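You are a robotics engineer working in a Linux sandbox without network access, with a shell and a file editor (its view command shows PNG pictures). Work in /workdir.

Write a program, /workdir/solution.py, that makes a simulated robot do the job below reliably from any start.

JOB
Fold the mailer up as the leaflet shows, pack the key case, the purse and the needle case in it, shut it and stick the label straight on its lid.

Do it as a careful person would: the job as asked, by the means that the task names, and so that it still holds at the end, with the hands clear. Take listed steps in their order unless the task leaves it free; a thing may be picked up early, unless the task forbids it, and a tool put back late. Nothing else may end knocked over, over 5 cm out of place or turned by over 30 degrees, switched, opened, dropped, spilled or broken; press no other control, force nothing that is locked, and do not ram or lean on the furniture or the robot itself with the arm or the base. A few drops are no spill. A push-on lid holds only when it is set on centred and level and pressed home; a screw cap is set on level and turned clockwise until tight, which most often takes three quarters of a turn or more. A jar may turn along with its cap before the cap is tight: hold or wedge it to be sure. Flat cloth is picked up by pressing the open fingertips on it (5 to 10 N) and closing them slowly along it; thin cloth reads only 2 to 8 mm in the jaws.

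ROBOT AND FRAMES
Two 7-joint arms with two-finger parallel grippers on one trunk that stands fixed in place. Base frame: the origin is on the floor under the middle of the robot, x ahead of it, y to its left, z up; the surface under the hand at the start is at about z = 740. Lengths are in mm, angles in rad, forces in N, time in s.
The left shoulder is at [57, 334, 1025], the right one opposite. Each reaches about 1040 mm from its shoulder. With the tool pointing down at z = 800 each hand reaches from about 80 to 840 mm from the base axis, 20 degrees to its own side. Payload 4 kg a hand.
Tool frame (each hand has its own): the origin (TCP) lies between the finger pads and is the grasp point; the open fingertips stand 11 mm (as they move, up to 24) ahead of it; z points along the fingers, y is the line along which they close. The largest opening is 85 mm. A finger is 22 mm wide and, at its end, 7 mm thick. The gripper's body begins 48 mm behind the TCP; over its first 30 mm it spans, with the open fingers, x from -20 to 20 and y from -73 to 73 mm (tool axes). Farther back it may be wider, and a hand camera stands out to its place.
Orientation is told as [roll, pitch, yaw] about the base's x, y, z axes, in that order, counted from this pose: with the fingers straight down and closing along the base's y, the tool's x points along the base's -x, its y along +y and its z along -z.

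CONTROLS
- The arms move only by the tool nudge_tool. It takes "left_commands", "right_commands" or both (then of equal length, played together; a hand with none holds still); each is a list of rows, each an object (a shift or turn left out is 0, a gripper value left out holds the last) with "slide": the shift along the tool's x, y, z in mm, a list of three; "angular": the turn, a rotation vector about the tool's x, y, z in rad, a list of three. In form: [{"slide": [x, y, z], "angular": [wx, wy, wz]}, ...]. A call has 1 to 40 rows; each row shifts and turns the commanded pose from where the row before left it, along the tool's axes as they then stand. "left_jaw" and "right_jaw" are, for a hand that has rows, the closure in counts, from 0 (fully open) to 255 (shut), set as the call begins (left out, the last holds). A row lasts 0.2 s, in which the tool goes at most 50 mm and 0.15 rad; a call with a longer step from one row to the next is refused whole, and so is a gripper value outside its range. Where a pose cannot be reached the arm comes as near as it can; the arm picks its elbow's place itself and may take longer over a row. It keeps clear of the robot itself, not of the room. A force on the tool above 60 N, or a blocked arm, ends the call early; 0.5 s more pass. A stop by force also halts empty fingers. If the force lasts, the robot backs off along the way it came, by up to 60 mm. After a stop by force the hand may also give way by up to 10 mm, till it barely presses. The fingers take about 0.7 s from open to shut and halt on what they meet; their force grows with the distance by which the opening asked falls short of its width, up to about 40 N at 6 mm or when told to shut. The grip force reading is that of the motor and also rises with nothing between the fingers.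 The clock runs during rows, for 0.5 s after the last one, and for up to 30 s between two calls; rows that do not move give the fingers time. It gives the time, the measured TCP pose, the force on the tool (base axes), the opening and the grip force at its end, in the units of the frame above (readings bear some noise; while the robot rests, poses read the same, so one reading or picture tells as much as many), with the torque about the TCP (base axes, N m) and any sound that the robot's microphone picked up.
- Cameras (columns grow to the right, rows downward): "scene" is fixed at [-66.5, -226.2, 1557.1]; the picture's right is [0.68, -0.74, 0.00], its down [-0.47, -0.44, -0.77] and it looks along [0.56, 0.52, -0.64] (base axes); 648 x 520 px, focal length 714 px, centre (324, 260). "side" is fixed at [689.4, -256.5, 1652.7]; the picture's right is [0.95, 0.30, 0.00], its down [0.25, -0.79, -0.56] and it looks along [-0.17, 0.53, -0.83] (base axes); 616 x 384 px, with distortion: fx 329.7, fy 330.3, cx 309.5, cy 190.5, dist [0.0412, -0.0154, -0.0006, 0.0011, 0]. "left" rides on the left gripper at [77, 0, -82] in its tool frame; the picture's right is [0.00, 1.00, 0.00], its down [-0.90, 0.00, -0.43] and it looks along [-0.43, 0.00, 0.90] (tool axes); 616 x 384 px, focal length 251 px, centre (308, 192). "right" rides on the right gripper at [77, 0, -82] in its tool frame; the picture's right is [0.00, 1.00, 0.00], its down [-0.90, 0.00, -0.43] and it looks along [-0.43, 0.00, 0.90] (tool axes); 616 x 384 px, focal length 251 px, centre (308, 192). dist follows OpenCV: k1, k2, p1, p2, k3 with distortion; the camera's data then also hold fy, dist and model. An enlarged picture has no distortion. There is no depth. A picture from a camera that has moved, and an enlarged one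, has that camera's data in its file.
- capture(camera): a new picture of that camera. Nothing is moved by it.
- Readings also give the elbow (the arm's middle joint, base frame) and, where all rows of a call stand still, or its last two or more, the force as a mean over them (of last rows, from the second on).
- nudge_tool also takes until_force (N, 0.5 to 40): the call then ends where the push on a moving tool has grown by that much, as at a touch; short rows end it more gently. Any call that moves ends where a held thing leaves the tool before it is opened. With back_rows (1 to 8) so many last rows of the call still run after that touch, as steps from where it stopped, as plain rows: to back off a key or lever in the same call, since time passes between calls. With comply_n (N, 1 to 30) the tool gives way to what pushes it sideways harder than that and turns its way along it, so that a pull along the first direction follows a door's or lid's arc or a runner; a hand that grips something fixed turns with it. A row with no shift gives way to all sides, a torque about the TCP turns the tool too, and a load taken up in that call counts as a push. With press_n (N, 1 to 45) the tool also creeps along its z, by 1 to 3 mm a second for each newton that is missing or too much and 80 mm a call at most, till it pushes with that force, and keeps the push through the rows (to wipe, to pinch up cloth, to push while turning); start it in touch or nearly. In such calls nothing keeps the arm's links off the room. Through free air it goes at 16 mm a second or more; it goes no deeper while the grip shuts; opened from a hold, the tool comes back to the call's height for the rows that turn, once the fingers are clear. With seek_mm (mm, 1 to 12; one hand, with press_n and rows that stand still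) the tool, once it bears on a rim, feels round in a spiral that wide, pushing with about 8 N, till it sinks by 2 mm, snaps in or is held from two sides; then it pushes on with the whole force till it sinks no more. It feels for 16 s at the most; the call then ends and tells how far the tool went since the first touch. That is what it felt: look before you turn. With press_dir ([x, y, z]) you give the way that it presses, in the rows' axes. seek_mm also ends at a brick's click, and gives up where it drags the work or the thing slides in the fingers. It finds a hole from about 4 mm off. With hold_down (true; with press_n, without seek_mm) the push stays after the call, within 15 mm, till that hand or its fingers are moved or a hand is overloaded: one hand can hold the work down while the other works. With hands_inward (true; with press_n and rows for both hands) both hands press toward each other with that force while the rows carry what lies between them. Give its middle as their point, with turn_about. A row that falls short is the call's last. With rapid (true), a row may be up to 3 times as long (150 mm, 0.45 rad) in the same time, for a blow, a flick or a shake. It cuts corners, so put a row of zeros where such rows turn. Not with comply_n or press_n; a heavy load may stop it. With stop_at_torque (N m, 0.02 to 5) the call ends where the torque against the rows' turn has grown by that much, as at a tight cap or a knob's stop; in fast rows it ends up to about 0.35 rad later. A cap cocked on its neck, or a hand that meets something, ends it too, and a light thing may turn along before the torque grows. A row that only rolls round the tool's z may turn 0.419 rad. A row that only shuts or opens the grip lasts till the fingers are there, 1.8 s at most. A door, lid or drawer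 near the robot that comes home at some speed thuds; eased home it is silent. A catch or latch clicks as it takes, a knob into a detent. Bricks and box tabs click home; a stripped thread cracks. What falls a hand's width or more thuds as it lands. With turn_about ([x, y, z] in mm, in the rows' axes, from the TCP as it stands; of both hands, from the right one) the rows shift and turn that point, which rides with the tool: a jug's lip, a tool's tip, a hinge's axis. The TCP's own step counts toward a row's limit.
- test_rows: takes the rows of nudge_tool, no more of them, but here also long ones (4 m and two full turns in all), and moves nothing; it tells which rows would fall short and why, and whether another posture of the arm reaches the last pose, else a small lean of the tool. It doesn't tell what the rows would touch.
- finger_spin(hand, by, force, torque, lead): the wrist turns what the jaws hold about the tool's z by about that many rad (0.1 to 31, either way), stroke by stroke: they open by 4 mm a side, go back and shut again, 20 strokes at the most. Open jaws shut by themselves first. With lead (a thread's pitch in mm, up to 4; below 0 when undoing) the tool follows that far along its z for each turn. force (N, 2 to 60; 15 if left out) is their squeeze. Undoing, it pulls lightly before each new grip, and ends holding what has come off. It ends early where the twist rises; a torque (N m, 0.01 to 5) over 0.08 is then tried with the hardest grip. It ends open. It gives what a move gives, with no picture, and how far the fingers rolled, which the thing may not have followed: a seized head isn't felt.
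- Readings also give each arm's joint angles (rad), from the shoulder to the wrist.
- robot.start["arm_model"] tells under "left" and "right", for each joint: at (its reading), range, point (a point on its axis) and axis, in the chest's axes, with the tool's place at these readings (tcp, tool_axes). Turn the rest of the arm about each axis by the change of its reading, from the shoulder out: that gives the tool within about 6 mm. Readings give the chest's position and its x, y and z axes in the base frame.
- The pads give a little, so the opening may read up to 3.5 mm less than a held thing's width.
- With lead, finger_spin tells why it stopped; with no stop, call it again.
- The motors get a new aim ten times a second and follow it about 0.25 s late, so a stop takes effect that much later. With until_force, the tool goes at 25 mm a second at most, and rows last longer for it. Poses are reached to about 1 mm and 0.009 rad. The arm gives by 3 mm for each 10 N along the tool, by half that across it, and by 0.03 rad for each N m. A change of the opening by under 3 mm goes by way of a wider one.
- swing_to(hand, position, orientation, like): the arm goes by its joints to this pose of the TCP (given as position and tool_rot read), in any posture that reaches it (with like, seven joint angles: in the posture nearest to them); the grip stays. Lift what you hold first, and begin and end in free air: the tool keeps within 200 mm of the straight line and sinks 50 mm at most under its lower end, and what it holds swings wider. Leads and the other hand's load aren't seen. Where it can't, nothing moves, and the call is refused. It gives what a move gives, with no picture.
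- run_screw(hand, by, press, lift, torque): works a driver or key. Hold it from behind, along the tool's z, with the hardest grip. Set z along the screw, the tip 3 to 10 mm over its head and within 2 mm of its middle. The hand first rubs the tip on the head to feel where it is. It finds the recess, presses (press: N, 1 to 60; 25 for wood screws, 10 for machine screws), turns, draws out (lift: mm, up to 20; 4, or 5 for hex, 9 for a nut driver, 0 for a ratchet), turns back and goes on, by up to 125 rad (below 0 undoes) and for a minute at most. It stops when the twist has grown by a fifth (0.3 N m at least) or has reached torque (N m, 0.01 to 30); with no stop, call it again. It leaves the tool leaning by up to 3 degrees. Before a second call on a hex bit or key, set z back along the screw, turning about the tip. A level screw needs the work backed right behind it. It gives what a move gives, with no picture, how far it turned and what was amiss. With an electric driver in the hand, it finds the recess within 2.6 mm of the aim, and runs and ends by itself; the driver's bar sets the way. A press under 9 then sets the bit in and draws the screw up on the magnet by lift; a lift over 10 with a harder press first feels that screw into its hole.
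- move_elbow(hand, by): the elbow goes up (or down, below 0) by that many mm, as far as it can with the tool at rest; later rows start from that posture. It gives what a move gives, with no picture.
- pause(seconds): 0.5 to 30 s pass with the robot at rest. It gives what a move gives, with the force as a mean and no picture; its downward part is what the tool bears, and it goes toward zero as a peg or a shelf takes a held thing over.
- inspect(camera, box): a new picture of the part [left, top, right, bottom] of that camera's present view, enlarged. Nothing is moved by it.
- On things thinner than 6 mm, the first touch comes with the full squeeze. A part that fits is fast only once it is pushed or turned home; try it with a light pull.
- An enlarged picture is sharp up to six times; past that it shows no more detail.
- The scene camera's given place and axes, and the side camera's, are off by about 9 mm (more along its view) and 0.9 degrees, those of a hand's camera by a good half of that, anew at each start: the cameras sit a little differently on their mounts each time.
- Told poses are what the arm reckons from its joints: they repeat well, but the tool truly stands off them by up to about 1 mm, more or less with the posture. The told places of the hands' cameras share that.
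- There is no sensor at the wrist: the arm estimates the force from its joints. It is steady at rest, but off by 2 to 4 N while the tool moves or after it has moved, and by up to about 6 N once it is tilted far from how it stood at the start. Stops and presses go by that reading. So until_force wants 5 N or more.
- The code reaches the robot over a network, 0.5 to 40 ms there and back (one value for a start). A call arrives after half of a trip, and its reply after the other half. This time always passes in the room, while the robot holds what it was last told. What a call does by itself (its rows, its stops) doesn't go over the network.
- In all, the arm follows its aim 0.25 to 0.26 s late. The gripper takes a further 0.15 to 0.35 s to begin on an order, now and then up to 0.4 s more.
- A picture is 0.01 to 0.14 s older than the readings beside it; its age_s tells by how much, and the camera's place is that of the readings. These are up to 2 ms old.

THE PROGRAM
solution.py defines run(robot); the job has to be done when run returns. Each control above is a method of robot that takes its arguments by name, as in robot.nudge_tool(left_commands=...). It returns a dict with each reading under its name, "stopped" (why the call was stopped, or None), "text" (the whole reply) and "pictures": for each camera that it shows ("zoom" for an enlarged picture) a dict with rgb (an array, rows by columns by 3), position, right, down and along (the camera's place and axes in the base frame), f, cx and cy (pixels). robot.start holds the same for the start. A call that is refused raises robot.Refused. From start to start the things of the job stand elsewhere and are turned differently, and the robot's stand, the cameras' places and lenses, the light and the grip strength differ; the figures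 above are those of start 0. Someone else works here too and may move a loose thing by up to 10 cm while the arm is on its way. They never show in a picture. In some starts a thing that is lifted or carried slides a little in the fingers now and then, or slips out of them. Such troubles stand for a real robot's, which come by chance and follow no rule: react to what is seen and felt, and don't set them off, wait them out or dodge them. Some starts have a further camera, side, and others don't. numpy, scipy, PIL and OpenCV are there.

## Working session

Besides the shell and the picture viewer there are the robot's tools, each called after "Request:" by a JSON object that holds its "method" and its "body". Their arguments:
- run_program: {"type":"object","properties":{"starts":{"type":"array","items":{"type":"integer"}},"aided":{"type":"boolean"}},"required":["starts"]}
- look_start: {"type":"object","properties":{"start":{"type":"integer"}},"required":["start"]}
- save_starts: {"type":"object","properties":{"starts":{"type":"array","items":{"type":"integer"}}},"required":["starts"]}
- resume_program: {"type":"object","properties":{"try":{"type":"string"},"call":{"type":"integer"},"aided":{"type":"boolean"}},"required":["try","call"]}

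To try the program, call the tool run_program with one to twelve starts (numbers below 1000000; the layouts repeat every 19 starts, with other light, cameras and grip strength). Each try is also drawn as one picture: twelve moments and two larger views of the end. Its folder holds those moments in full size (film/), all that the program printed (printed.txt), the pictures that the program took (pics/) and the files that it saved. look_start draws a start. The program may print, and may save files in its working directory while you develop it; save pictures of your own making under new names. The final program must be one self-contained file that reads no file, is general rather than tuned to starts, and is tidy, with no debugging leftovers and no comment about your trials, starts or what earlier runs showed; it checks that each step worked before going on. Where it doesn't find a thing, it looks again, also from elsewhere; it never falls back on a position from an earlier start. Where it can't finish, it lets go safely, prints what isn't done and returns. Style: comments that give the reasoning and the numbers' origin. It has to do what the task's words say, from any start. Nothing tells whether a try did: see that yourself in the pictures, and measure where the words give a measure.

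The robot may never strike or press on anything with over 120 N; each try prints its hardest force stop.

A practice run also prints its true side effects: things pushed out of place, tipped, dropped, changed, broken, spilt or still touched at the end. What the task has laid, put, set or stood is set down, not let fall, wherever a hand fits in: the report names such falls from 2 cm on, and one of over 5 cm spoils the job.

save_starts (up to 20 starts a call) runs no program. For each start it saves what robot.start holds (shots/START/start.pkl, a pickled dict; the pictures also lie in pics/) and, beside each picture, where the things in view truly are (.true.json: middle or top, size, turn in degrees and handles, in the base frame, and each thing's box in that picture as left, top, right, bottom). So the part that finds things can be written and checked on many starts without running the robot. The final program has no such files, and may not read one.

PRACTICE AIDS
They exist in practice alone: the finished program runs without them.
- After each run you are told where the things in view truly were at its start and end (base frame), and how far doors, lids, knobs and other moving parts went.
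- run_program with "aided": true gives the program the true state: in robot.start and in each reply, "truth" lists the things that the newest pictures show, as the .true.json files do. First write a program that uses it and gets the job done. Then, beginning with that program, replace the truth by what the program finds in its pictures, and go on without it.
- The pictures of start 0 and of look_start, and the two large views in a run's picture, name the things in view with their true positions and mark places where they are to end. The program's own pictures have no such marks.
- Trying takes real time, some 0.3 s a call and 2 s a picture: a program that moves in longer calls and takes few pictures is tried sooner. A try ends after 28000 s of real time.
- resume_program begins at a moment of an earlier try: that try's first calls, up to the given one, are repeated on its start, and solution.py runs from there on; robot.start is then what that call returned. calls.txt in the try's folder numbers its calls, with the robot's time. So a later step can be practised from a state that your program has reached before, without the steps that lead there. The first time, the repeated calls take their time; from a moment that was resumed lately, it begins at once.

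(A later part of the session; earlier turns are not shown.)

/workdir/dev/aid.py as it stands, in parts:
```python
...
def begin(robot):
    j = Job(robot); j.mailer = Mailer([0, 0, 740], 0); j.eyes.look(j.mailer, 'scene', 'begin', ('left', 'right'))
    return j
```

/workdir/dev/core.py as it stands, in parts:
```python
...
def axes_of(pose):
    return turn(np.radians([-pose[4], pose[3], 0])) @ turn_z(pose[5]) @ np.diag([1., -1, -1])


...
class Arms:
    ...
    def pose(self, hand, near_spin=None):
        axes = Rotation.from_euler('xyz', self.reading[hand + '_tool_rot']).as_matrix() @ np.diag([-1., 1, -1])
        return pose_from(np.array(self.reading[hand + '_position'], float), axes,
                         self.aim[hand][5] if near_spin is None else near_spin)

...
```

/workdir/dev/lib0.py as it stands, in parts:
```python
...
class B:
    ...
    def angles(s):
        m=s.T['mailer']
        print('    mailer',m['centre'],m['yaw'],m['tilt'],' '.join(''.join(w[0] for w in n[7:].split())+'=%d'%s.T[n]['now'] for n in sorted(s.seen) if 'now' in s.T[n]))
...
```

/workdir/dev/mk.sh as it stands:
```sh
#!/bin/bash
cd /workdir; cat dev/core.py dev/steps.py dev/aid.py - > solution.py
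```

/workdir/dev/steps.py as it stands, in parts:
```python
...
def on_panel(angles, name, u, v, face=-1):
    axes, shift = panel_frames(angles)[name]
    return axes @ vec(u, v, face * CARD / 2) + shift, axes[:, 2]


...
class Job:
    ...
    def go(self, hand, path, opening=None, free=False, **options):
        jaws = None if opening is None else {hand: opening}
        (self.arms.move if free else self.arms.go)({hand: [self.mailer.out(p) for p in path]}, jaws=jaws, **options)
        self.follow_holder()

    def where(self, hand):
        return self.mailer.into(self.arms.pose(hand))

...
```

View /workdir/tmp/a.png

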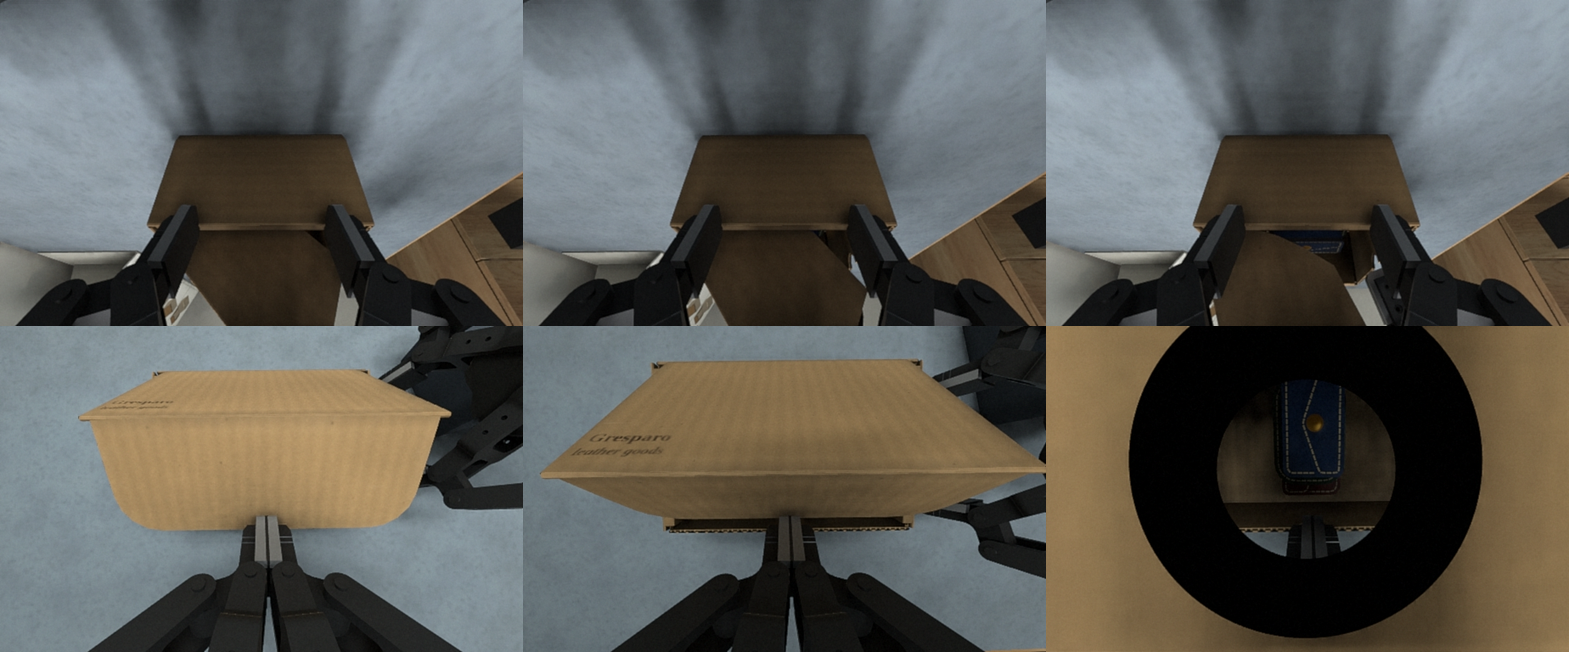

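```bash
cd /workdir; dev/mk.sh <<'EOF'
def run(robot):
    j=begin(robot); m=j.mailer; arms=j.arms
    arms.aim['right']=arms.pose('right',0); arms.aim['left']=arms.pose('left',0)
    def look(t):
        j.eyes.look(m,'left',t,('right',)); print('    ',[m.angles[k] for k in('back','lid','flap','left wing','right wing')])
    def at(L,f,r):
        hold=(0,-18,90); axes=axes_of(np.r_[0,0,0,hold])
        return np.r_[on_panel({'back':89,'lid':1+L,'flap':f},'flap',0,249.6+r)[0]-11*axes[:,0],hold]
    print(j.where('left'),at(41,112,51))
    for L in (45,49,53,57,61,64):
        j.go('left',[at(L,113,51)],speed=25,loaded=True); look('L%d'%L)
EOF
```

```text
(no output)
```

Request:
{"method": "resume_program", "body": {"try": "042_start12", "call": 414, "aided": true}}

```text
start 12: the program ran to its end; ended at 710 s after 21 calls; force stops 0; side effects: or box right side is still touched; or box right roll is still touched; picture: runs/043_start12/film.png
truly, at the start (base frame, mm): mailer middle [516.0, 251.0, 741.0], turned -89.0 degrees; key case middle [454.0, 633.0, 748.0], turned 70.0 degrees; mailer inside top [520.0, 251.0, 743.0], turned -89.0 degrees; purse middle [682.0, 603.0, 749.0], turned 159.0 degrees; needle case middle [645.0, 478.0, 748.0], turned 106.0 degrees; label middle [651.0, 0.0, 815.0], turned -75.0 degrees; mailer right front ear middle [425.0, 126.0, 741.0], turned to -0.0 degrees (shut 90.0, open 0.0); mailer left inner wall middle [511.0, 459.0, 741.0], turned to 0.0 degrees (shut 90.0, open 0.0); mailer right wall top middle [521.0, 80.0, 741.0], turned to 0.0 degrees (shut 90.0, open 0.0); mailer right inner wall middle [521.0, 43.0, 741.0], turned to 0.0 degrees (shut 90.0, open 0.0); mailer right outer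 wall middle [520.0, 118.0, 741.0], turned to 0.0 degrees (shut 90.0, open 0.0); mailer left wall top middle [512.0, 421.0, 741.0], turned to 0.0 degrees (shut 90.0, open 0.0); mailer front wall middle [421.0, 248.0, 741.0], turned to 0.0 degrees (shut 90.0, open 0.0); mailer left outer wall middle [513.0, 384.0, 741.0], turned to 0.0 degrees (shut 90.0, open 0.0); mailer left front ear middle [419.0, 371.0, 741.0], turned to -0.0 degrees (shut 90.0, open 0.0); mailer left back ear middle [608.0, 375.0, 741.0], turned to 0.0 degrees (shut 90.0, open 0.0)
truly, at the end (base frame, mm): mailer middle [603.0, 265.0, 741.0], turned -92.0 degrees; key case middle [600.0, 265.0, 751.0], turned -2.0 degrees; purse middle [601.0, 266.0, 769.0], turned 178.0 degrees; needle case middle [605.0, 264.0, 786.0], turned 178.0 degrees; label middle [650.0, 0.0, 815.0], turned -75.0 degrees; mailer right wall top middle [601.0, 171.0, 810.0], turned to 92.7 degrees (shut 90.0, open 0.0); mailer right lid wing middle [614.0, 175.0, 854.0], turned to 84.7 degrees (shut 90.0, open 0.0); mailer right outer wall middle [600.0, 167.0, 776.0], turned to 90.3 degrees (shut 90.0, open 0.0); mailer right inner wall middle [601.0, 174.0, 776.0], turned to 86.7 degrees (shut 90.0, open 0.0); mailer front wall middle [541.0, 267.0, 776.0], turned to 88.0 degrees (shut 90.0, open 0.0); mailer right front ear middle [566.0, 171.0, 776.0], turned to 90.0 degrees (shut 90.0, open 0.0); mailer tuck flap middle [584.0, 266.0, 919.0], turned to 62.5 degrees (shut 90.0, open 0.0); mailer lid middle [640.0, 264.0, 865.0], turned to 26.9 degrees (shut 90.0, open 0.0); mailer left front ear middle [571.0, 361.0, 776.0], turned to 89.5 degrees (shut 90.0, open 0.0); mailer left wall top middle [606.0, 360.0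, 810.0], turned to 93.4 degrees (shut 90.0, open 0.0); mailer left lid wing middle [620.0, 355.0, 854.0], turned to 82.8 degrees (shut 90.0, open 0.0)
truly, parts that move: mailer right front ear turns from 90 (shut) to 0 (open) degrees: -0 at the start, -0 to 90 on the way, 90 at the end; mailer left inner wall turns from 90 (shut) to 0 (open) degrees: 0 at the start, 0 to 86 on the way, 86 at the end; mailer right wall top turns from 90 (shut) to 0 (open) degrees: 0 at the start, 0 to 92.8 on the way, 92.7 at the end; mailer right inner wall turns from 90 (shut) to 0 (open) degrees: 0 at the start, 0 to 86.7 on the way, 86.7 at the end; mailer right outer wall turns from 90 (shut) to 0 (open) degrees: 0 at the start, 0 to 90.4 on the way, 90.3 at the end; mailer left wall top turns from 90 (shut) to 0 (open) degrees: 0 at the start, 0 to 93.5 on the way, 93.4 at the end; mailer front wall turns from 90 (shut) to 0 (open) degrees: 0 at the start, 0 to 88.1 on the way, 88 at the end; mailer left outer wall turns from 90 (shut) to 0 (open) degrees: 0 at the start, 0 to 89.6 on the way, 89.6 at the end
begin       t701 c[603 265] y-92 p [ -1 -49 113] F [ 0 -1  4] front=88 back=89 lid=42 flap=112 lt=94 li=86 lw=88 ro=90 rt=93 ri=87 rfe=90 rw=89
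[ -0.5 -48.8 113.5   0.  -19.4  90. ] [ -0.  -50.7 112.2   0.  -18.   90. ]
L45         t702 c[603 265] y-92 p [  0 -53 103] F [2 1 3] lfe=90
     [88.8, 42.9, 112.9, 88.0, 88.9]
L49         t704 c[603 265] y-92 p [  0 -56  96] F [1 2 1] lid=28 flap=63 lw=84 rw=86
     [88.8, 28.4, 62.6, 83.8, 86.1]
L53         t705 c[603 265] y-92 p [  0 -57  88] F [1 2 0] 
     [88.8, 28.0, 62.5, 83.5, 85.9]
L57         t707 c[603 265] y-92 p [  0 -59  81] F [2 2 2] 
     [88.8, 27.6, 62.5, 83.2, 85.7]
L61         t708 c[603 265] y-92 p [  1 -59  73] F [3 3 2] 
     [88.8, 27.4, 62.5, 83.2, 85.6]
L64         t709 c[603 265] y-92 p [  0 -60  68] F [2 3 2] lid=27 rw=85
     [88.8, 26.9, 62.5, 82.8, 84.7]
```

```bash
cd /workdir && ls && cat dev/core.py
```

```text
dev
pics
runs
shots
solution.py
start0
tmp
import re

import cv2
import numpy as np
from scipy.spatial.transform import Rotation

HANDS = ('left', 'right')
TIP = 24.0            # the shut fingertips stand this far ahead of the TCP
CARD = 3.0            # thickness of the board; its creases lie at half of that


class Failed(Exception):
    """A step that could not be done."""


def sind(a):
    return np.sin(np.radians(a))


def cosd(a):
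    return np.cos(np.radians(a))


def vec(*a):
    return np.array(a, float)


def unit(v):
    return np.asarray(v, float) / np.linalg.norm(v)


def wrap(a, period=360.0):
    return (a + period / 2) % period - period / 2


def turn(rotvec):
    return cv2.Rodrigues(np.asarray(rotvec, float))[0]


def turn_z(a):
    return turn([0, 0, np.radians(a)])


# A pose is six numbers: where the shut fingertips are (x, y, z), how many degrees the hand
# leans from upright toward x and toward y, and the bearing of the tool's x (the camera's side).
# Poses are blended number by number, so the wrist always turns the way that is meant.

def axes_of(pose):
    return turn(np.radians([-pose[4], pose[3], 0])) @ turn_z(pose[5]) @ np.diag([1., -1, -1])


def tcp_of(pose):
    return pose[:3] - TIP * axes_of(pose)[:, 2]


def pose_from(tcp, axes, near_spin):
    up = -axes[:, 2]
    lean = up[:2] / max(np.hypot(*up[:2]), 1e-9) * np.degrees(np.arccos(np.clip(up[2], -1, 1)))
    x = turn(np.radians([lean[1], -lean[0], 0])) @ axes[:, 0]
    spin = near_spin + wrap(np.degrees(np.arctan2(x[1], x[0])) - near_spin)
    return np.r_[tcp + TIP * axes[:, 2], lean, spin]


def raised(pose, dz):
    return pose + vec(0, 0, dz, 0, 0, 0)


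def swung(pose, pivot, degrees):
    """The pose turned about a point by a rotation vector."""
    rotation = turn(np.radians(degrees))
    return pose_from(pivot + rotation @ (tcp_of(pose) - pivot), rotation @ axes_of(pose), pose[5])


# Corners of the shut fingers' end, from the tip, in tool axes: the pads and their backing.
TIP_CORNERS = np.array([[sx * x, sy * y, z] for x, y, z in ((11, 6.3, 0), (7, 12.5, -6.5))
                        for sx in (-1, 1) for sy in (-1, 1)])


def touching(point, normal, hold, pads_only=False):
    """The pose in which the fingers' foremost corner along `normal` lies at `point`.

    `hold` is (lean, lean, spin). Across the normal, level, the fingers stay centred on the point.
    """
    corners = (TIP_CORNERS[:4] if pads_only else TIP_CORNERS) @ axes_of(np.r_[0, 0, 0, hold]).T
    depth = corners @ unit(normal)
    weight = np.exp((depth - depth.max()) / 0.5)
    offset = weight @ corners / weight.sum()
    offset += unit(normal) * (depth.max() - offset @ unit(normal))
    across = np.cross(normal, [0, 0, 1])
    if np.linalg.norm(across) > 1e-3:
        offset -= unit(across) * (offset @ unit(across))
    else:
        offset[:2] = 0
    return np.r_[point - offset, hold]


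class Arms:
    """Both arms: turns lists of poses into the rows of nudge_tool."""

    def __init__(self, robot):
        self.robot = robot
        self.reading = robot.start
        self.heard = []
        self.aim = {hand: self.pose(hand, 90.0) for hand in HANDS}

    def note(self, reply):
        if 'left_position' in reply:
            self.reading = reply
        self.heard += re.findall(r'[^\n]*(?:click|thud|crack|sound)[^\n]*', reply['text'])
        return reply

    def pose(self, hand, near_spin=None):
        axes = Rotation.from_euler('xyz', self.reading[hand + '_tool_rot']).as_matrix() @ np.diag([-1., 1, -1])
        return pose_from(np.array(self.reading[hand + '_position'], float), axes,
                         self.aim[hand][5] if near_spin is None else near_spin)

    def force(self, hand):
        return np.array(self.reading[hand + '_contact_force'], float)

    def width(self, hand):
        return self.reading[hand + '_grip_width']

    def rows(self, paths, speed, spin_rate):
        """Rows for hands that pass their n-th poses together, and the pose that each row heads for."""
        at = {hand: self.aim[hand] for hand in paths}
        rows, legs = {hand: [] for hand in paths}, []
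        for leg in range(max(map(len, paths.values()))):
            goal = {hand: path[min(leg, len(path) - 1)] for hand, path in paths.items()}
            seconds = 0.0
            for hand in paths:
                change = np.abs(goal[hand] - at[hand])
                # A row turns 0.15 rad at most (43 degrees a second), a pure roll 0.419 rad.
                rate = spin_rate or (115.0 if change[:5].max() < 1e-6 else 42.0)
                seconds = max(seconds, np.linalg.norm(tcp_of(goal[hand]) - tcp_of(at[hand])) / speed,
                              (np.hypot(*change[3:5]) + change[5]) / rate)
            count = max(1, int(np.ceil(seconds / 0.2 - 1e-6)))     # a row lasts 0.2 s
            for hand in paths:
                steps = np.linspace(at[hand], goal[hand], count + 1)
                for a, b in zip(steps, steps[1:]):
                    axes = axes_of(a)
                    rows[hand].append({'slide': (axes.T @ (tcp_of(b) - tcp_of(a))).tolist(),
                                       'angular': Rotation.from_matrix(axes.T @ axes_of(b)).as_rotvec().tolist()})
            at, legs = goal, legs + [leg] * count
        return rows, legs

    def move(self, paths, speed=200.0, spin_rate=None, jaws=None, wait=0, loaded=False, **options):
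        """Moves hands along {hand: [poses]}; jaws is {hand: opening in mm}.

        The arm is soft, so under load (`loaded`) the aim, not the reading, is where the next
        move starts from. Returns why the move was stopped, or None.
        """
        paths = {hand: [np.asarray(p, float) for p in path] for hand, path in paths.items()}
        for hand, opening in (jaws or {}).items():
            options[hand + '_jaw'] = int(np.clip(round((85.3 - opening) / 0.336), 0, 255)) if opening else 255
        while True:
            rows, legs = self.rows(paths, speed, spin_rate)
            for hand in rows:
                rows[hand] += [{'slide': [0, 0, 0]}] * wait
            for first in range(0, len(legs) + wait, 40):
                reply = self.note(self.robot.nudge_tool(
                    **{hand + '_commands': r[first:first + 40] for hand, r in rows.items()}, **options))
                stopped = reply['stopped'] or ('out of reach' if 'short by' in reply['text'] else None)
                if stopped:
                    print('   STOP', stopped[:110])
                    break
            for hand, path in paths.items():
                self.aim[hand] = path[-1]
                now = self.pose(hand)
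                adrift = np.linalg.norm(now[:3] - path[-1][:3]) > 1.5 or np.abs(now[3:] - path[-1][3:]).max() > 0.8
                if stopped or 'press_n' in options or (adrift and not loaded):
                    self.aim[hand] = now
            if not (stopped and 'left the tool' in stopped):
                return stopped
            # Card that merely lay against both fingers counts as held; carry on from that row.
            row = re.search(r'row (\d+)', stopped)
            leg = legs[min(first + int(row[1]) - 1, len(legs) - 1)] if row else legs[-1]
            paths = {hand: path[min(leg, len(path) - 1):] for hand, path in paths.items()}

    def go(self, paths, **options):
        """A move that has to get through."""
        stopped = self.move(paths, **options)
        if stopped:
            raise Failed('a move was stopped: ' + stopped[:90])

    def press(self, hand, newtons, direction=(0, 0, -1), path=None, wait=3, **options):
        way = axes_of(self.aim[hand]).T @ unit(direction)
        return self.move({hand: path or [self.aim[hand]]}, wait=wait, press_n=newtons,
                         press_dir=way.tolist(), **options)


# The blank, as measured flat: u to the right and v toward the lid, from the middle of the bottom.
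# Each panel: the panel it hangs on, a point of its crease, the way it points, its outline.

def both_sides(points):
    return points + [(-u, v) for u, v in points[::-1]]


PANELS = {
    'bottom': (None, None, None, both_sides([(98.2, -61.4), (98.2, 61.4)])),
    'front': ('bottom', (0, -61.4), (0, -1), both_sides(
        [(0.1, -119.5), (7.8, -122.7), (11, -130.5), (95, -130.5), (95, -61.4)])),
    'back': ('bottom', (0, 61.4), (0, 1), both_sides([(95, 61.4), (95, 130.2)])),
    'lid': ('back', (0, 130.2), (0, 1), both_sides([(87, 130.2), (87, 249.6)])),
    'flap': ('lid', (0, 249.6), (0, 1), both_sides(
        [(82.5, 249.6), (82.5, 289), (79.5, 300), (71.5, 308.5), (60, 311.5)])),
}
EAR = [(95, 65), (148.5, 65), (152.5, 69), (152.5, 113.5), (127.5, 127), (95, 128.3)]
SIDE_PANELS = {
    'outer': ('bottom', 98.2, [(98.2, -63.5), (167.3, -63.5), (167.3, 63.5), (98.2, 63.5)]),
    'top': ('outer', 167.3, [(167.3, -59.5), (174.1, -59.5), (174.1, 59.5), (167.3, 59.5)]),
    'inner': ('top', 174.1, [(174.1, -59.5), (242, -56.5), (242, -44), (245, -44), (245, -22), (242, -22),
                             (242, 22), (245, 22), (245, 44), (242, 44), (242, 56.5), (174.1, 59.5)]),
    'front ear': ('front', 95, [(u, -v) for u, v in EAR[::-1]]),
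    'back ear': ('back', 95, EAR),
    'wing': ('lid', 87, [(87, 132), (103, 136), (125, 151), (140, 167), (149, 184), (149, 224), (87, 246)]),
}
SIDE = {'left': -1, 'right': 1}
for _side, _s in SIDE.items():
    for _name, (_parent, _u, _outline) in SIDE_PANELS.items():
        PANELS[f'{_side} {_name}'] = (_parent if _parent in PANELS else f'{_side} {_parent}', (_s * _u, 0), (_s, 0),
                                      [(_s * u, v) for u, v in _outline][::_s])


def panel_frames(angles):
    """For each panel, the turn and shift that take its flat outline to its folded place."""
    frames = {'bottom': (np.eye(3), vec(0, 0, CARD / 2))}
    for name, (parent, point, way, _) in PANELS.items():
        if parent:
            fold = turn(np.radians(angles.get(name, 0.0)) * vec(way[1], -way[0], 0))
            axes, shift = frames[parent]
            point = vec(*point, 0)
            frames[name] = axes @ fold, shift + axes @ (point - fold @ point)
    return frames


class Mailer:
    """Where the mailer is believed to lie and how far each crease is folded, in degrees."""

    def __init__(self, centre, yaw):
        self.centre, self.yaw = np.array(centre, float), yaw
        self.angles = {name: 0.0 for name in PANELS if name != 'bottom'}

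    def way(self, direction):
        return turn_z(self.yaw) @ np.asarray(direction, float)

    def out(self, pose):
        """A pose in the mailer's frame, given in the robot's."""
        pose = np.asarray(pose, float)
        return np.r_[self.centre + self.way(pose[:3]), self.way([*pose[3:5], 0])[:2], pose[5] + self.yaw]

    def into(self, pose):
        back = turn_z(-self.yaw)
        return np.r_[back @ (pose[:3] - self.centre), (back @ [*pose[3:5], 0])[:2], pose[5] - self.yaw]
```

```bash
cd /workdir && cat dev/steps.py && cat dev/aid.py && cat dev/mk.sh
```

```text
def crease_moment(angle):
    return min(angle, 12 + 0.47 * (angle - 12))


def crease_angle(moment, rest=0.0):
    return max(rest + moment, 12 + (moment - 12) / 0.47)


def rest_after(angle):
    return max(0.0, 0.53 * (angle - 12))


def on_panel(angles, name, u, v, face=-1):
    axes, shift = panel_frames(angles)[name]
    return axes @ vec(u, v, face * CARD / 2) + shift, axes[:, 2]


def above(pose, z):
    return raised(pose, max(0.0, z - pose[2] - (TIP_CORNERS @ axes_of(pose).T)[:, 2].min()))


def leaning(sideways, forward, spin=90):
    axes = turn([0, np.radians(sideways), 0]) @ turn([np.radians(forward), 0, 0]) @ axes_of(vec(0, 0, 0, 0, 0, spin))
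    return pose_from(np.zeros(3), axes, spin)[3:]


def finger_at(point, opening, hold, toward):
    axes = axes_of(np.r_[0, 0, 0, hold])
    side = np.sign(axes[:, 1] @ toward)
    return np.r_[point - axes @ vec(0, side * opening / 2, -13 * (opening / 85) ** 2.2), hold]


def hook_path(s, v, steps):
    return [finger_at(vec(s * (98.2 + r * cosd(a)), v, 1.5 + r * sind(a)), 70, leaning(s * 45, 0), (s, 0, 0)) for r, a in steps]


def roll_pose(s, curl, opening):
    lean = np.interp(curl, (45, 90, 120, 155), (50, 30, 15, 0))
    crease = vec(98.2 - 6.8 * sind(curl / 2), 70.6 + 6.8 * cosd(curl / 2)) + 1.5 * vec(cosd(curl), sind(curl))
    u = 100.2 - opening * cosd(lean)
    z = crease[1] + (crease[0] - u) * cosd(curl) / sind(curl) if curl < 160 else 0
    return finger_at(vec(s * u, 0, max(z, 33)), opening, leaning(s * lean, np.interp(lean, (30, 50), (20, 8))), (-s, 0, 0))


def wing_pose(side, back, lid, fold):
    s, name = SIDE[side], side + ' wing'
    axes, shift = panel_frames({'back': back, 'lid': lid, name: fold})[name]
    x, z = axes @ vec(-s, 0, 0), axes @ vec(0, -1, 0)
    tip = axes @ vec(s * (87 + 42), 130.2 + 84, 0) + shift
    return pose_from(tip - TIP * z, np.stack([x, np.cross(z, x), z], 1), 90)


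def tuck_path(back, lid, flap):
    legs = [(np.interp(f, (flap, 45, 112), (lid, 47, 50)), f) for f in np.linspace(flap, 112, 12)]
    legs += [(56, 112), (62, 111), (66, 109), (70, 107)]
    path = []
    for L, f in legs:
        angles = {'back': back, 'lid': 90 - back + L, 'flap': f}
        hold = (0, -np.interp(L + f, (125, 165), (35, 18)), 90)
        axes = axes_of(np.r_[0, 0, 0, hold])
        if L + f < 125:
            tip = on_panel(angles, 'flap', 0, 311.5, 0)[0] - 1.5 * axes[:, 2]
        else:
            tip = on_panel(angles, 'flap', 0, 249.6 + np.interp(L + f, (125, 162), (51, 34)))[0] - 11 * axes[:, 0]
        path.append((np.r_[tip, hold], angles))
    return path


HOLD_WALL = (99.5, 0, 65, 25, 0, 0)
HOLD_IN = {'left': (-42, -5, 3, -15, 0, 180), 'right': (42, -5, 3, 15, 0, 0)}
HOLD_B = (50, -20, 7, 45, -12, 270)
OTHER = {'left': 'right', 'right': 'left'}
FRONT = {'left': 258.0, 'right': 270.0}


class Job:
    def __init__(self, robot):
        self.arms = Arms(robot)
        self.eyes = Eyes(robot, self.arms)
        self.mailer = None
        self.holder = None

    def go(self, hand, path, opening=None, free=False, **options):
        jaws = None if opening is None else {hand: opening}
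        (self.arms.move if free else self.arms.go)({hand: [self.mailer.out(p) for p in path]}, jaws=jaws, **options)
        self.follow_holder()

    def where(self, hand):
        return self.mailer.into(self.arms.pose(hand))

    def follow_holder(self):
        if self.holder:
            hand, was = self.holder
            now = self.arms.pose(hand)[:2]
            self.mailer.centre[:2] += now - was
            self.holder = hand, now

    def hold(self, hand, pose, opening=0, newtons=32):
        pose = np.asarray(pose, float)
        self.go(hand, [raised(pose, 130), raised(pose, 5)], opening)
        self.arms.press(hand, newtons, hold_down=True)
        self.holder = hand, self.arms.pose(hand)[:2]

    def park(self, hand, spin=None):
        here = self.mailer.into(self.arms.aim[hand])
        place = vec(SIDE[hand] * 240, -10, 170, SIDE[hand] * 10, 0, here[5])
        self.go(hand, [raised(here, max(0, 130 - here[2])), place], speed=240)
        if spin is not None:
            self.go(hand, [np.r_[place[:5], spin]])

    def let_go(self):
        hand, _ = self.holder
        self.holder = None
        self.arms.aim[hand] = self.arms.pose(hand)
        here = self.where(hand)
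        self.go(hand, [raised(here, 25)], speed=60, wait=1)
        self.go(hand, [raised(here, 130)])

    def drag(self, centre, yaw):
        m = self.mailer
        pose = vec(0, 0, -8, 0, 0, 90)
        self.go('left', [raised(pose, 130), raised(pose, 6)], 85)
        self.arms.press('left', 12)
        start = m.into(self.arms.aim['left'])
        self.arms.press('left', 12, path=[Mailer([*centre, 740], yaw).out(start)], speed=60, spin_rate=15)
        self.arms.go({'left': [raised(self.arms.aim['left'], 130)]})
        self.eyes.look(m, 'left', 'dragged')

    def prise(self, hand, edge, inward, radius, hold, height=38):
        m, arms = self.mailer, self.arms
        edge, inward = vec(*edge, 0), vec(*inward, 0)

        def at(z, bite):
            back = radius - np.sqrt(radius ** 2 - max(z, 0) ** 2)
            return touching(edge + (back + bite) * inward + vec(0, 0, z - 1), inward, hold, True)
        self.go(hand, [at(0, -7) + vec(0, 0, 15, 0, 0, 0), raised(at(0, -7), 4), at(0, -7)], speed=60, wait=2, loaded=True)
        idle = arms.force(hand)
        push = lambda: (idle - arms.force(hand)) @ m.way(inward)
        bite = 7.0
        self.go(hand, [at(0, bite)], speed=30, wait=2, loaded=True)
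        log = [push()]
        for rise in (np.arange(1, 13), np.arange(14, height + 1, 2)):
            bite += np.clip((13 - push()) * 0.6, -1, 4)
            self.go(hand, [at(z, bite) for z in rise], speed=30, loaded=True)
            log += [push()]
        print('prise', np.array(log), round(bite, 1))
        caught = push() > 4
        self.go(hand, [at(height, -5), raised(at(0, -12), height - 10)], speed=60)
        return caught

    def overfold(self, name, e, u, hold, top=146):
        m = self.mailer

        def push(a):
            if a <= 90:
                p, _ = on_panel({name: a}, name, u, e * 130.3)
                return touching(vec(p[0], p[1] - e * 3, max(2, p[2] - 20 + a / 12)), (0, -e, 0), hold(a))
            return touching(*on_panel({name: a}, name, u, e * (61.4 + 57)), hold(a))
        a0 = m.angles[name]
        first = push(a0) + vec(0, e * 14, 0, 0, 0, 0)
        yield first
        self.go('left', [push(a) for a in np.r_[np.arange(a0, top - 3, 6), top]], speed=50, loaded=True)
        self.arms.note(self.arms.robot.pause(seconds=8))
        self.eyes.look(m, 'left', 'over', ('right',))
        self.go('left', [push(a) for a in (120, 100, 85, 70, 60)], speed=100)

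    def front_wall(self):
        m, arms = self.mailer, self.arms
        hold = (0, 0, 90)
        self.hold('right', (0, 28, 7, 40, 0, 90))
        self.go('left', [(-25, -150, 130, *hold)], 0)
        self.eyes.look(m, 'left', 'held')
        self.prise('left', (-25, -130.5), (0, 1), 69, hold)
        self.eyes.look(m, 'left', 'lifted')
        for first in self.overfold('front', -1, -25, lambda a: hold):
            self.go('left', [first])
        self.go('left', [raised(self.where('left'), 100)])
        self.eyes.look(m, 'left', 'front done')
        self.let_go()

    def back_wall(self):
        m, arms = self.mailer, self.arms
        look = lambda t: self.eyes.look(m, 'left', t, ('right',))
        self.hold('right', (0, 155, 7, 25, -28, 90))
        u = 0
        self.go('left', [(-200, 100, 150, 0, 0, 90), (u, 200, 100, 0, 0, 90), (u, 325, 30, 0, -5, 90)], 0)
        look('held')
        self.prise('left', (u, 311.5), (0, -1), 62, (0, -5, 90))
        look('prised')
        assert m.angles['flap'] > 10
        self.go('left', [(u, 290, 70, 0, 0, 90), (u, 275, 70, 0, 0, 180)], 85)
        f0 = m.angles['flap']

        def hooked(f, lead):
            z = max(6, 62 * sind(f) - 14)
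            return (u, 249.6 + 62 * cosd(f) + 1.5 * sind(f) - lead - 42.5, z - 11, 0, 0, 180)
        self.go('left', [raised(vec(*hooked(f0, -8)), 30), hooked(f0, -8), hooked(f0, 4)], speed=50, loaded=True)
        self.go('left', [hooked(f, 4) for f in np.arange(f0, 66, 5)], speed=25, loaded=True)
        look('hooked')
        grip = vec(u, 250, 38, 0, 0, 180)
        arms.move({'left': [m.out(grip)]}, speed=45, jaws={'left': 0}, wait=4, loaded=True)
        print(arms.width('left'))
        look('pinched')
        self.let_go()
        self.hold('right', HOLD_B)
        pull = lambda a: vec(u, 61.4 + 189 * cosd(a), 38 + 189 * sind(a), 0, -max(0, a - 90) / 2, 180)
        for part in ((0, 10, 20, 30), (40, 50, 60), (70, 80, 90), (100, 108, 116)):
            self.go('left', [pull(a) for a in part], speed=80, loaded=True)
            look('pull %d' % part[-1])
        arms.note(arms.robot.pause(seconds=6))
        self.go('left', [pull(a) for a in (108, 100, 90, 80, 72)], speed=120, loaded=True)
        self.go('left', [pull(72)], 85, wait=3)
        self.go('left', [raised(pull(72), 40), (30, 255, 245, 0, -12, 90)])
        look('pulled')
        self.back_over()

    def back_over(self):
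        m = self.mailer
        look = lambda t: self.eyes.look(m, 'right', t)
        self.let_go()
        self.hold('right', (205, 10, -8, 25, 0, 180), 85)
        look('held')
        u = 30
        push = lambda a: touching(*on_panel({'back': a}, 'back', u, 61.4 + 55), (0, np.interp(a, (80, 135), (28, 6)), 90))
        self.go('left', [(u, 275, 160, 0, -3, 90), (u, 275, 40, 0, 0, 90), (u, 230, 35, 0, 12, 90), (u, 200, 35, 0, 20, 90)], 0)
        self.go('left', [(u, 170, 40, 0, 26, 90), (u, 140, 45, 0, 30, 90), push(75)], speed=80)
        look('75')
        self.go('left', [push(a) for a in (85, 95, 105, 115)], speed=50, loaded=True)
        look('115')
        self.go('left', [push(a) for a in (125, 133, 140, 147, 153)], speed=50, loaded=True)
        self.arms.note(self.arms.robot.pause(seconds=8))
        look('147')
        self.go('left', [push(a) for a in (130, 115, 100, 85, 75)] + [(u, 160, 60, 0, 5, 90)], speed=100)
        self.go('left', [(u, 180, 230, 0, 0, 90)])
        look('back done')
        self.let_go()

    def ear(self, side, end, top=150):
        m, s, e = self.mailer, SIDE[side], (-1 if end == 'front' else 1)
        name = f'{side} {end} ear'
        look = lambda t: self.eyes.look(m, side, t)
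        wall = m.angles[end]

        def push(b):
            f = np.clip((b - 30) / 70, 0, 1)
            hold = (s * (48 - 15 * f), -10 - 10 * f, FRONT[side]) if end == 'back' else (s * 48, 0, FRONT[side])
            return above(touching(*on_panel({end: wall, name: b}, name, s * (95 + 44), e * (61.4 + 17)), hold), 9)
        b0 = m.angles[name]
        first = push(b0) + vec(0, e * 20, 0, 0, 0, 0)
        away = first + vec(s * 80, 0, 40, 0, 0, 0)
        self.go(side, [raised(away, 100), away, first], 0)
        self.go(side, [push(b) for b in np.r_[np.arange(b0, top, 12), top]], speed=60, loaded=True)
        self.arms.note(self.arms.robot.pause(seconds=7))
        self.go(side, [push(b) for b in (125, 105, 85, 65)] + [push(65) + vec(s * 70, 0, 50, 0, 0, 0)], speed=100)
        look(name)

    def ears(self, side):
        other = OTHER[side]
        self.park(side, FRONT[side])
        self.park(other, HOLD_IN[other][5])
        self.hold(other, HOLD_IN[other])
        self.ear(side, 'back')
        self.ear(side, 'front')

    def true_wall(self, side, end, angle):
        m, s, e = self.mailer, SIDE[side], (-1 if end == 'front' else 1)
        push = lambda a: touching(*on_panel({end: a}, end, s * 76, e * (61.4 + 48)), (s * 52, 22 if e > 0 else -6, FRONT[side]))
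        first = push(62)
        away = first + vec(s * 100, 0, 20, 0, 0, 0)
        self.go(side, [away, first])
        self.go(side, [push(80), push(angle)], speed=40, loaded=True, wait=1)
        self.eyes.look(m, side, 'true ' + end, (OTHER[side],))
        self.go(side, [first, away], speed=150)

    def side_wall(self, side, v=0):
        m, s, arms = self.mailer, SIDE[side], self.arms
        look = lambda t: self.eyes.look(m, side, t)
        self.park(side, 90)
        self.go(side, [(s * 255, v, 60, 0, 0, 90)], 0)
        look('before')
        self.prise(side, (s * 242, v), (-s, 0), 72, (0, 0, 90), 50)
        look('prised')
        enter = hook_path(s, v, [(152, 1.8), (134, 2.2)])
        self.go(side, [raised(enter[0], 30), enter[0]], 70, speed=100)
        self.go(side, [enter[1]] + hook_path(s, v, [(130, 10), (128, 20), (126, 35)]), speed=50, loaded=True)
        look('hooked')
        self.go(side, hook_path(s, v, [(112, 45), (100, 58), (100, 70), (100, 80), (100, 89)]), speed=60, loaded=True, wait=10)
        look('outer up')
        self.go(side, hook_path(s, v, [(100, 75), (100, 60), (105, 40), (165, 33), (200, 20)]), speed=120)
        look('outer free')
        self.roll(side)

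    def roll(self, side):
        m, s, arms = self.mailer, SIDE[side], self.arms
        look = lambda t: self.eyes.look(m, side, t)
        under = lambda r, a: finger_at(vec(s * (98.2 + r * cosd(a)), 0, 1.5 + r * sind(a)), 55, leaning(s * 50, 0), (-s, 0, 0))
        self.go(side, [under(165, 22), under(110, 33)], 55)
        self.go(side, [under(105, a) for a in (45, 60, 75, 88)], speed=70, loaded=True)
        look('under')
        self.go(side, [roll_pose(s, c, 55) for c in (45, 55, 65, 75, 85, 95, 105, 115, 123, 130)], speed=40, spin_rate=25, loaded=True)
        look('curl')
        for c, w in ((141, 42), (153, 30), (168, 18), (180, 12)):
            self.go(side, [raised(roll_pose(s, c, w), 0)], w, speed=12, spin_rate=10, loaded=True, wait=1)
        look('w%.1f' % arms.width(side))
        self.lock(side)

    def lock(self, side):
        m, s, arms = self.mailer, SIDE[side], self.arms
        look = lambda t: self.eyes.look(m, side, t)
        seat = np.r_[s * 94, 5, 20, leaning(0, 30)]
        self.go(side, [seat], speed=30, spin_rate=15, loaded=True)
        arms.press(side, 6, wait=3)
        self.go(side, [swung(self.where(side), vec(s * 94, 0, 74), (0, -s * 7, 0))], spin_rate=7, wait=1, loaded=True)
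        look('swung')
        arms.press(side, 45, wait=8)
        look('pressed')
        arms.press(side, 45, wait=4, jaws={side: 19})
        look('loosened')
        here = self.where(side)
        self.go(side, [swung(raised(here, 14), vec(s * 94, 0, 74), (0, s * 5, 0))], 24, speed=40)
        self.go(side, [raised(seat, 100)], speed=120)
        self.eyes.look(m, side, 'locked', ('scene',))

    def pack(self, name, level):
        m, arms = self.mailer, self.arms
        t = self.eyes.T[name]
        (x, y, _), (length, width, height) = t['centre'], t['size']
        spin = wrap(t['yaw'], 180)
        grip = vec(x, y, 742, -25 * cosd(spin), -25 * sind(spin), spin)
        arms.go({'left': [raised(grip, 130), raised(grip, 30)]}, jaws={'left': min(85, width + 30)})
        self.eyes.look(m, 'left', 'over item')
        arms.go({'left': [grip]}, speed=80)
        arms.go({'left': [grip]}, jaws={'left': width - 8}, wait=4)
        print(name, arms.width('left'), arms.reading['left_grasp_force'])
        hold = leaning(0, 25)
        arms.go({'left': [raised(grip, 130)]})
        self.go('left', [np.r_[-190, -10, 130, hold]])
        self.eyes.look(m, 'left', 'carried')
        print(arms.width('left'), self.eyes.T[name])
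        self.go('left', [np.r_[0, -6, 120, hold], np.r_[0, 2, 72, hold], np.r_[0, 6, level + 10, hold]], speed=150)
        self.go('left', [np.r_[0, 6, level - 3, hold]], free=True, speed=20, until_force=6)
        self.go('left', [self.where('left')], width + 14, wait=3)
        self.go('left', [np.r_[0, 2, 72, hold], np.r_[0, -6, 120, hold]], speed=150)
        self.eyes.look(m, 'left', 'packed')
        print(self.eyes.T[name])
        self.go('left', [np.r_[-190, -10, 140, hold]])
        return level + height

    def both(self, paths, **options):
        self.arms.go({h: [self.mailer.out(p) for p in path] for h, path in paths.items()}, **options)

    def wings(self, lid=42):
        m, arms = self.mailer, self.arms
        look = lambda t: self.eyes.look(m, 'left', t, ('right', 'scene'))
        back = m.angles['back']
        upright = 90 - back
        for side in HANDS:
            self.park(side, wing_pose(side, back, upright, 0)[5])
        grip = {h: wing_pose(h, back, upright, 0) for h in HANDS}
        self.both({h: [raised(p, 60) + vec(SIDE[h] * 80, 0, 0, 0, 0, 0), raised(p, 50), p] for h, p in grip.items()}, jaws=dict(left=60, right=60))
        look('astride')
        self.both({h: [p] for h, p in grip.items()}, jaws=dict(left=0, right=0), wait=4)
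        print(arms.width('left'), arms.width('right'))
        self.both({h: [wing_pose(h, back, upright, b) for b in range(12, 97, 12)] for h in HANDS}, loaded=True)
        look('wings in')
        self.lower(back, lid)

    def lower(self, back, lid):
        m, arms = self.mailer, self.arms
        look = lambda t: self.eyes.look(m, 'left', t, ('right', 'scene'))
        slide = max(0, 600 - m.centre[0])
        pose = lambda h, L, v: wing_pose(h, back, 90 - back + L, 96) + vec(0, v, 0, 0, 0, 0)
        self.both({h: [pose(h, f * lid, f * slide) for f in np.linspace(0.1, 1, 10)] for h in HANDS}, loaded=True, speed=60, spin_rate=20)
        arms.note(arms.robot.pause(seconds=6))
        look('lowered')
        at = {h: m.into(arms.aim[h]) for h in HANDS}
        self.both({h: [p] for h, p in at.items()}, jaws=dict(left=24, right=24), wait=3)
        look('opened')
        away = {h: p + np.r_[-21 * axes_of(p)[:, 2], 0, 0, 0] for h, p in at.items()}
        self.both({h: [p] for h, p in away.items()}, speed=100)
        look('back')
        self.both({h: [p + vec(SIDE[h] * 110, 0, 0, 0, 0, 0), np.r_[SIDE[h] * 200, p[1], 190, 0, -10, 90]] for h, p in away.items()}, speed=150)
        look('released')

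    def shut(self):
        m, arms = self.mailer, self.arms
        look = lambda t: self.eyes.look(m, 'left', t, ('right', 'scene'))
        back = m.angles['back']
        self.park('right', 0)
        self.go('right', [raised(vec(*HOLD_WALL), 40), raised(vec(*HOLD_WALL), 5)], 70)
        arms.press('right', 20, hold_down=True)
        self.holder = 'right', arms.pose('right')[:2]
        look('holding')
        path = tuck_path(back, m.angles['lid'] + back - 90, m.angles['flap'])
        path = [p for p, _ in path]
        off = path[0] + np.r_[-25 * axes_of(path[0])[:, 2], 0, 0, 0]
        self.go('left', [off + vec(-120, 0, 10, 0, 0, 0), off], 0)
        look('set')
        for part in (path[:4], path[4:8], path[8:12], path[12:]):
            self.go('left', part, speed=40, loaded=True)
            look('flap')
        self.go('left', [path[-1] + vec(0, -25, 5, 0, 0, 0), (0, -85, 135, 0, -10, 90)], speed=120)
        look('free')
        self.go('left', [(0, -35, 135, 0, -10, 90), (0, -35, 80, 0, -10, 90)], speed=60)
        look('80')
        arms.press('left', 10, wait=5)
        look('pressed')
        self.go('left', [raised(self.where('left'), 30), (-200, 0, 170, -10, 0, 90)])
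        self.let_go()
        self.park('right')
        look('shut')


from PIL import Image
import time
np.set_printoptions(precision=1, suppress=True, linewidth=170)
TRUE = {n: 'mailer ' + {'front': 'front wall', 'back': 'back wall', 'flap': 'tuck flap'}.get(n, n.replace('outer', 'outer wall').replace('inner', 'inner wall').replace('top', 'wall top').replace('wing', 'lid wing')) for n in PANELS}


class Eyes:
    def __init__(self, robot, arms):
        self.robot, self.arms, self.T, self.n, self.t0 = robot, arms, {}, 0, time.time()
        self.take(robot.start)
        self.shown = {}

    def take(self, r):
        t = r.get('truth') or []
        for x in (t['things'] if isinstance(t, dict) else t):
            self.T[x['name']] = x

    def look(self, m, cam, tag='', more=()):
        for c in (cam, *more):
            r = self.robot.capture(camera=c); self.take(r)
            Image.fromarray(r['pictures'][c]['rgb']).save('v%02d_%s_%s.png' % (self.n, tag.replace(' ', '_'), c))
        self.n += 1
        t = self.T['mailer']
        was = m.centre[:2].copy()
        m.centre[:2] = t['centre'][:2]; m.yaw = t['yaw']
        for n in m.angles:
            if TRUE[n] in self.T: m.angles[n] = self.T[TRUE[n]]['now']
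        ch = {n: a for n, a in m.angles.items() if abs(a - self.shown.get(n, 0)) > 1.2}
        self.shown.update(ch)
        w = [h for h in HANDS if h == cam] or ['left']
        print('%-11s t%.0f c%s y%d%s' % (tag, self.arms.reading['t'], m.centre[:2].astype(int), m.yaw, ' tilt%d' % t['tilt'] if t['tilt'] else ''), 'p', m.into(self.arms.pose(w[0]))[:3].round().astype(int), 'F', (turn_z(-m.yaw) @ self.arms.force(w[0])).round().astype(int),
              ' '.join('%s=%.0f' % (''.join(w[0] for w in n.split()) if ' ' in n else n, a) for n, a in ch.items()), *self.arms.heard)
        self.arms.heard.clear()
        if getattr(self,'watch',0): print('      items v', [round(m.into(np.r_[self.T[k]['centre'],0,0,0])[1]) for k in ('key case','purse','needle case') if k in self.T])

    def zoom(self, cam, P, size, name):
        if not hasattr(self, cam) or cam in HANDS: setattr(self, cam, self.robot.capture(camera=cam)['pictures'][cam])
        c = getattr(self, cam); d = np.array(P) - c['position']; z = d @ c['along']
        x, y = c['cx'] + c['f'] * (d @ c['right']) / z, c['cy'] + c['f'] * (d @ c['down']) / z
        w = c['f'] * size / z / 2; H, W = c['rgb'].shape[:2]; h = w * H / W
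        r = self.robot.inspect(camera=cam, box=[int(v) for v in (max(0, x - w), max(0, y - h), min(W, x + w), min(H, y + h))]); self.take(r)
        Image.fromarray(r['pictures']['zoom']['rgb']).save(name + '.png')


def begin(robot):
    j = Job(robot); j.mailer = Mailer([0, 0, 740], 0); j.eyes.look(j.mailer, 'scene', 'begin', ('left', 'right'))
    return j
#!/bin/bash
cd /workdir; cat dev/core.py dev/steps.py dev/aid.py - > solution.py
```

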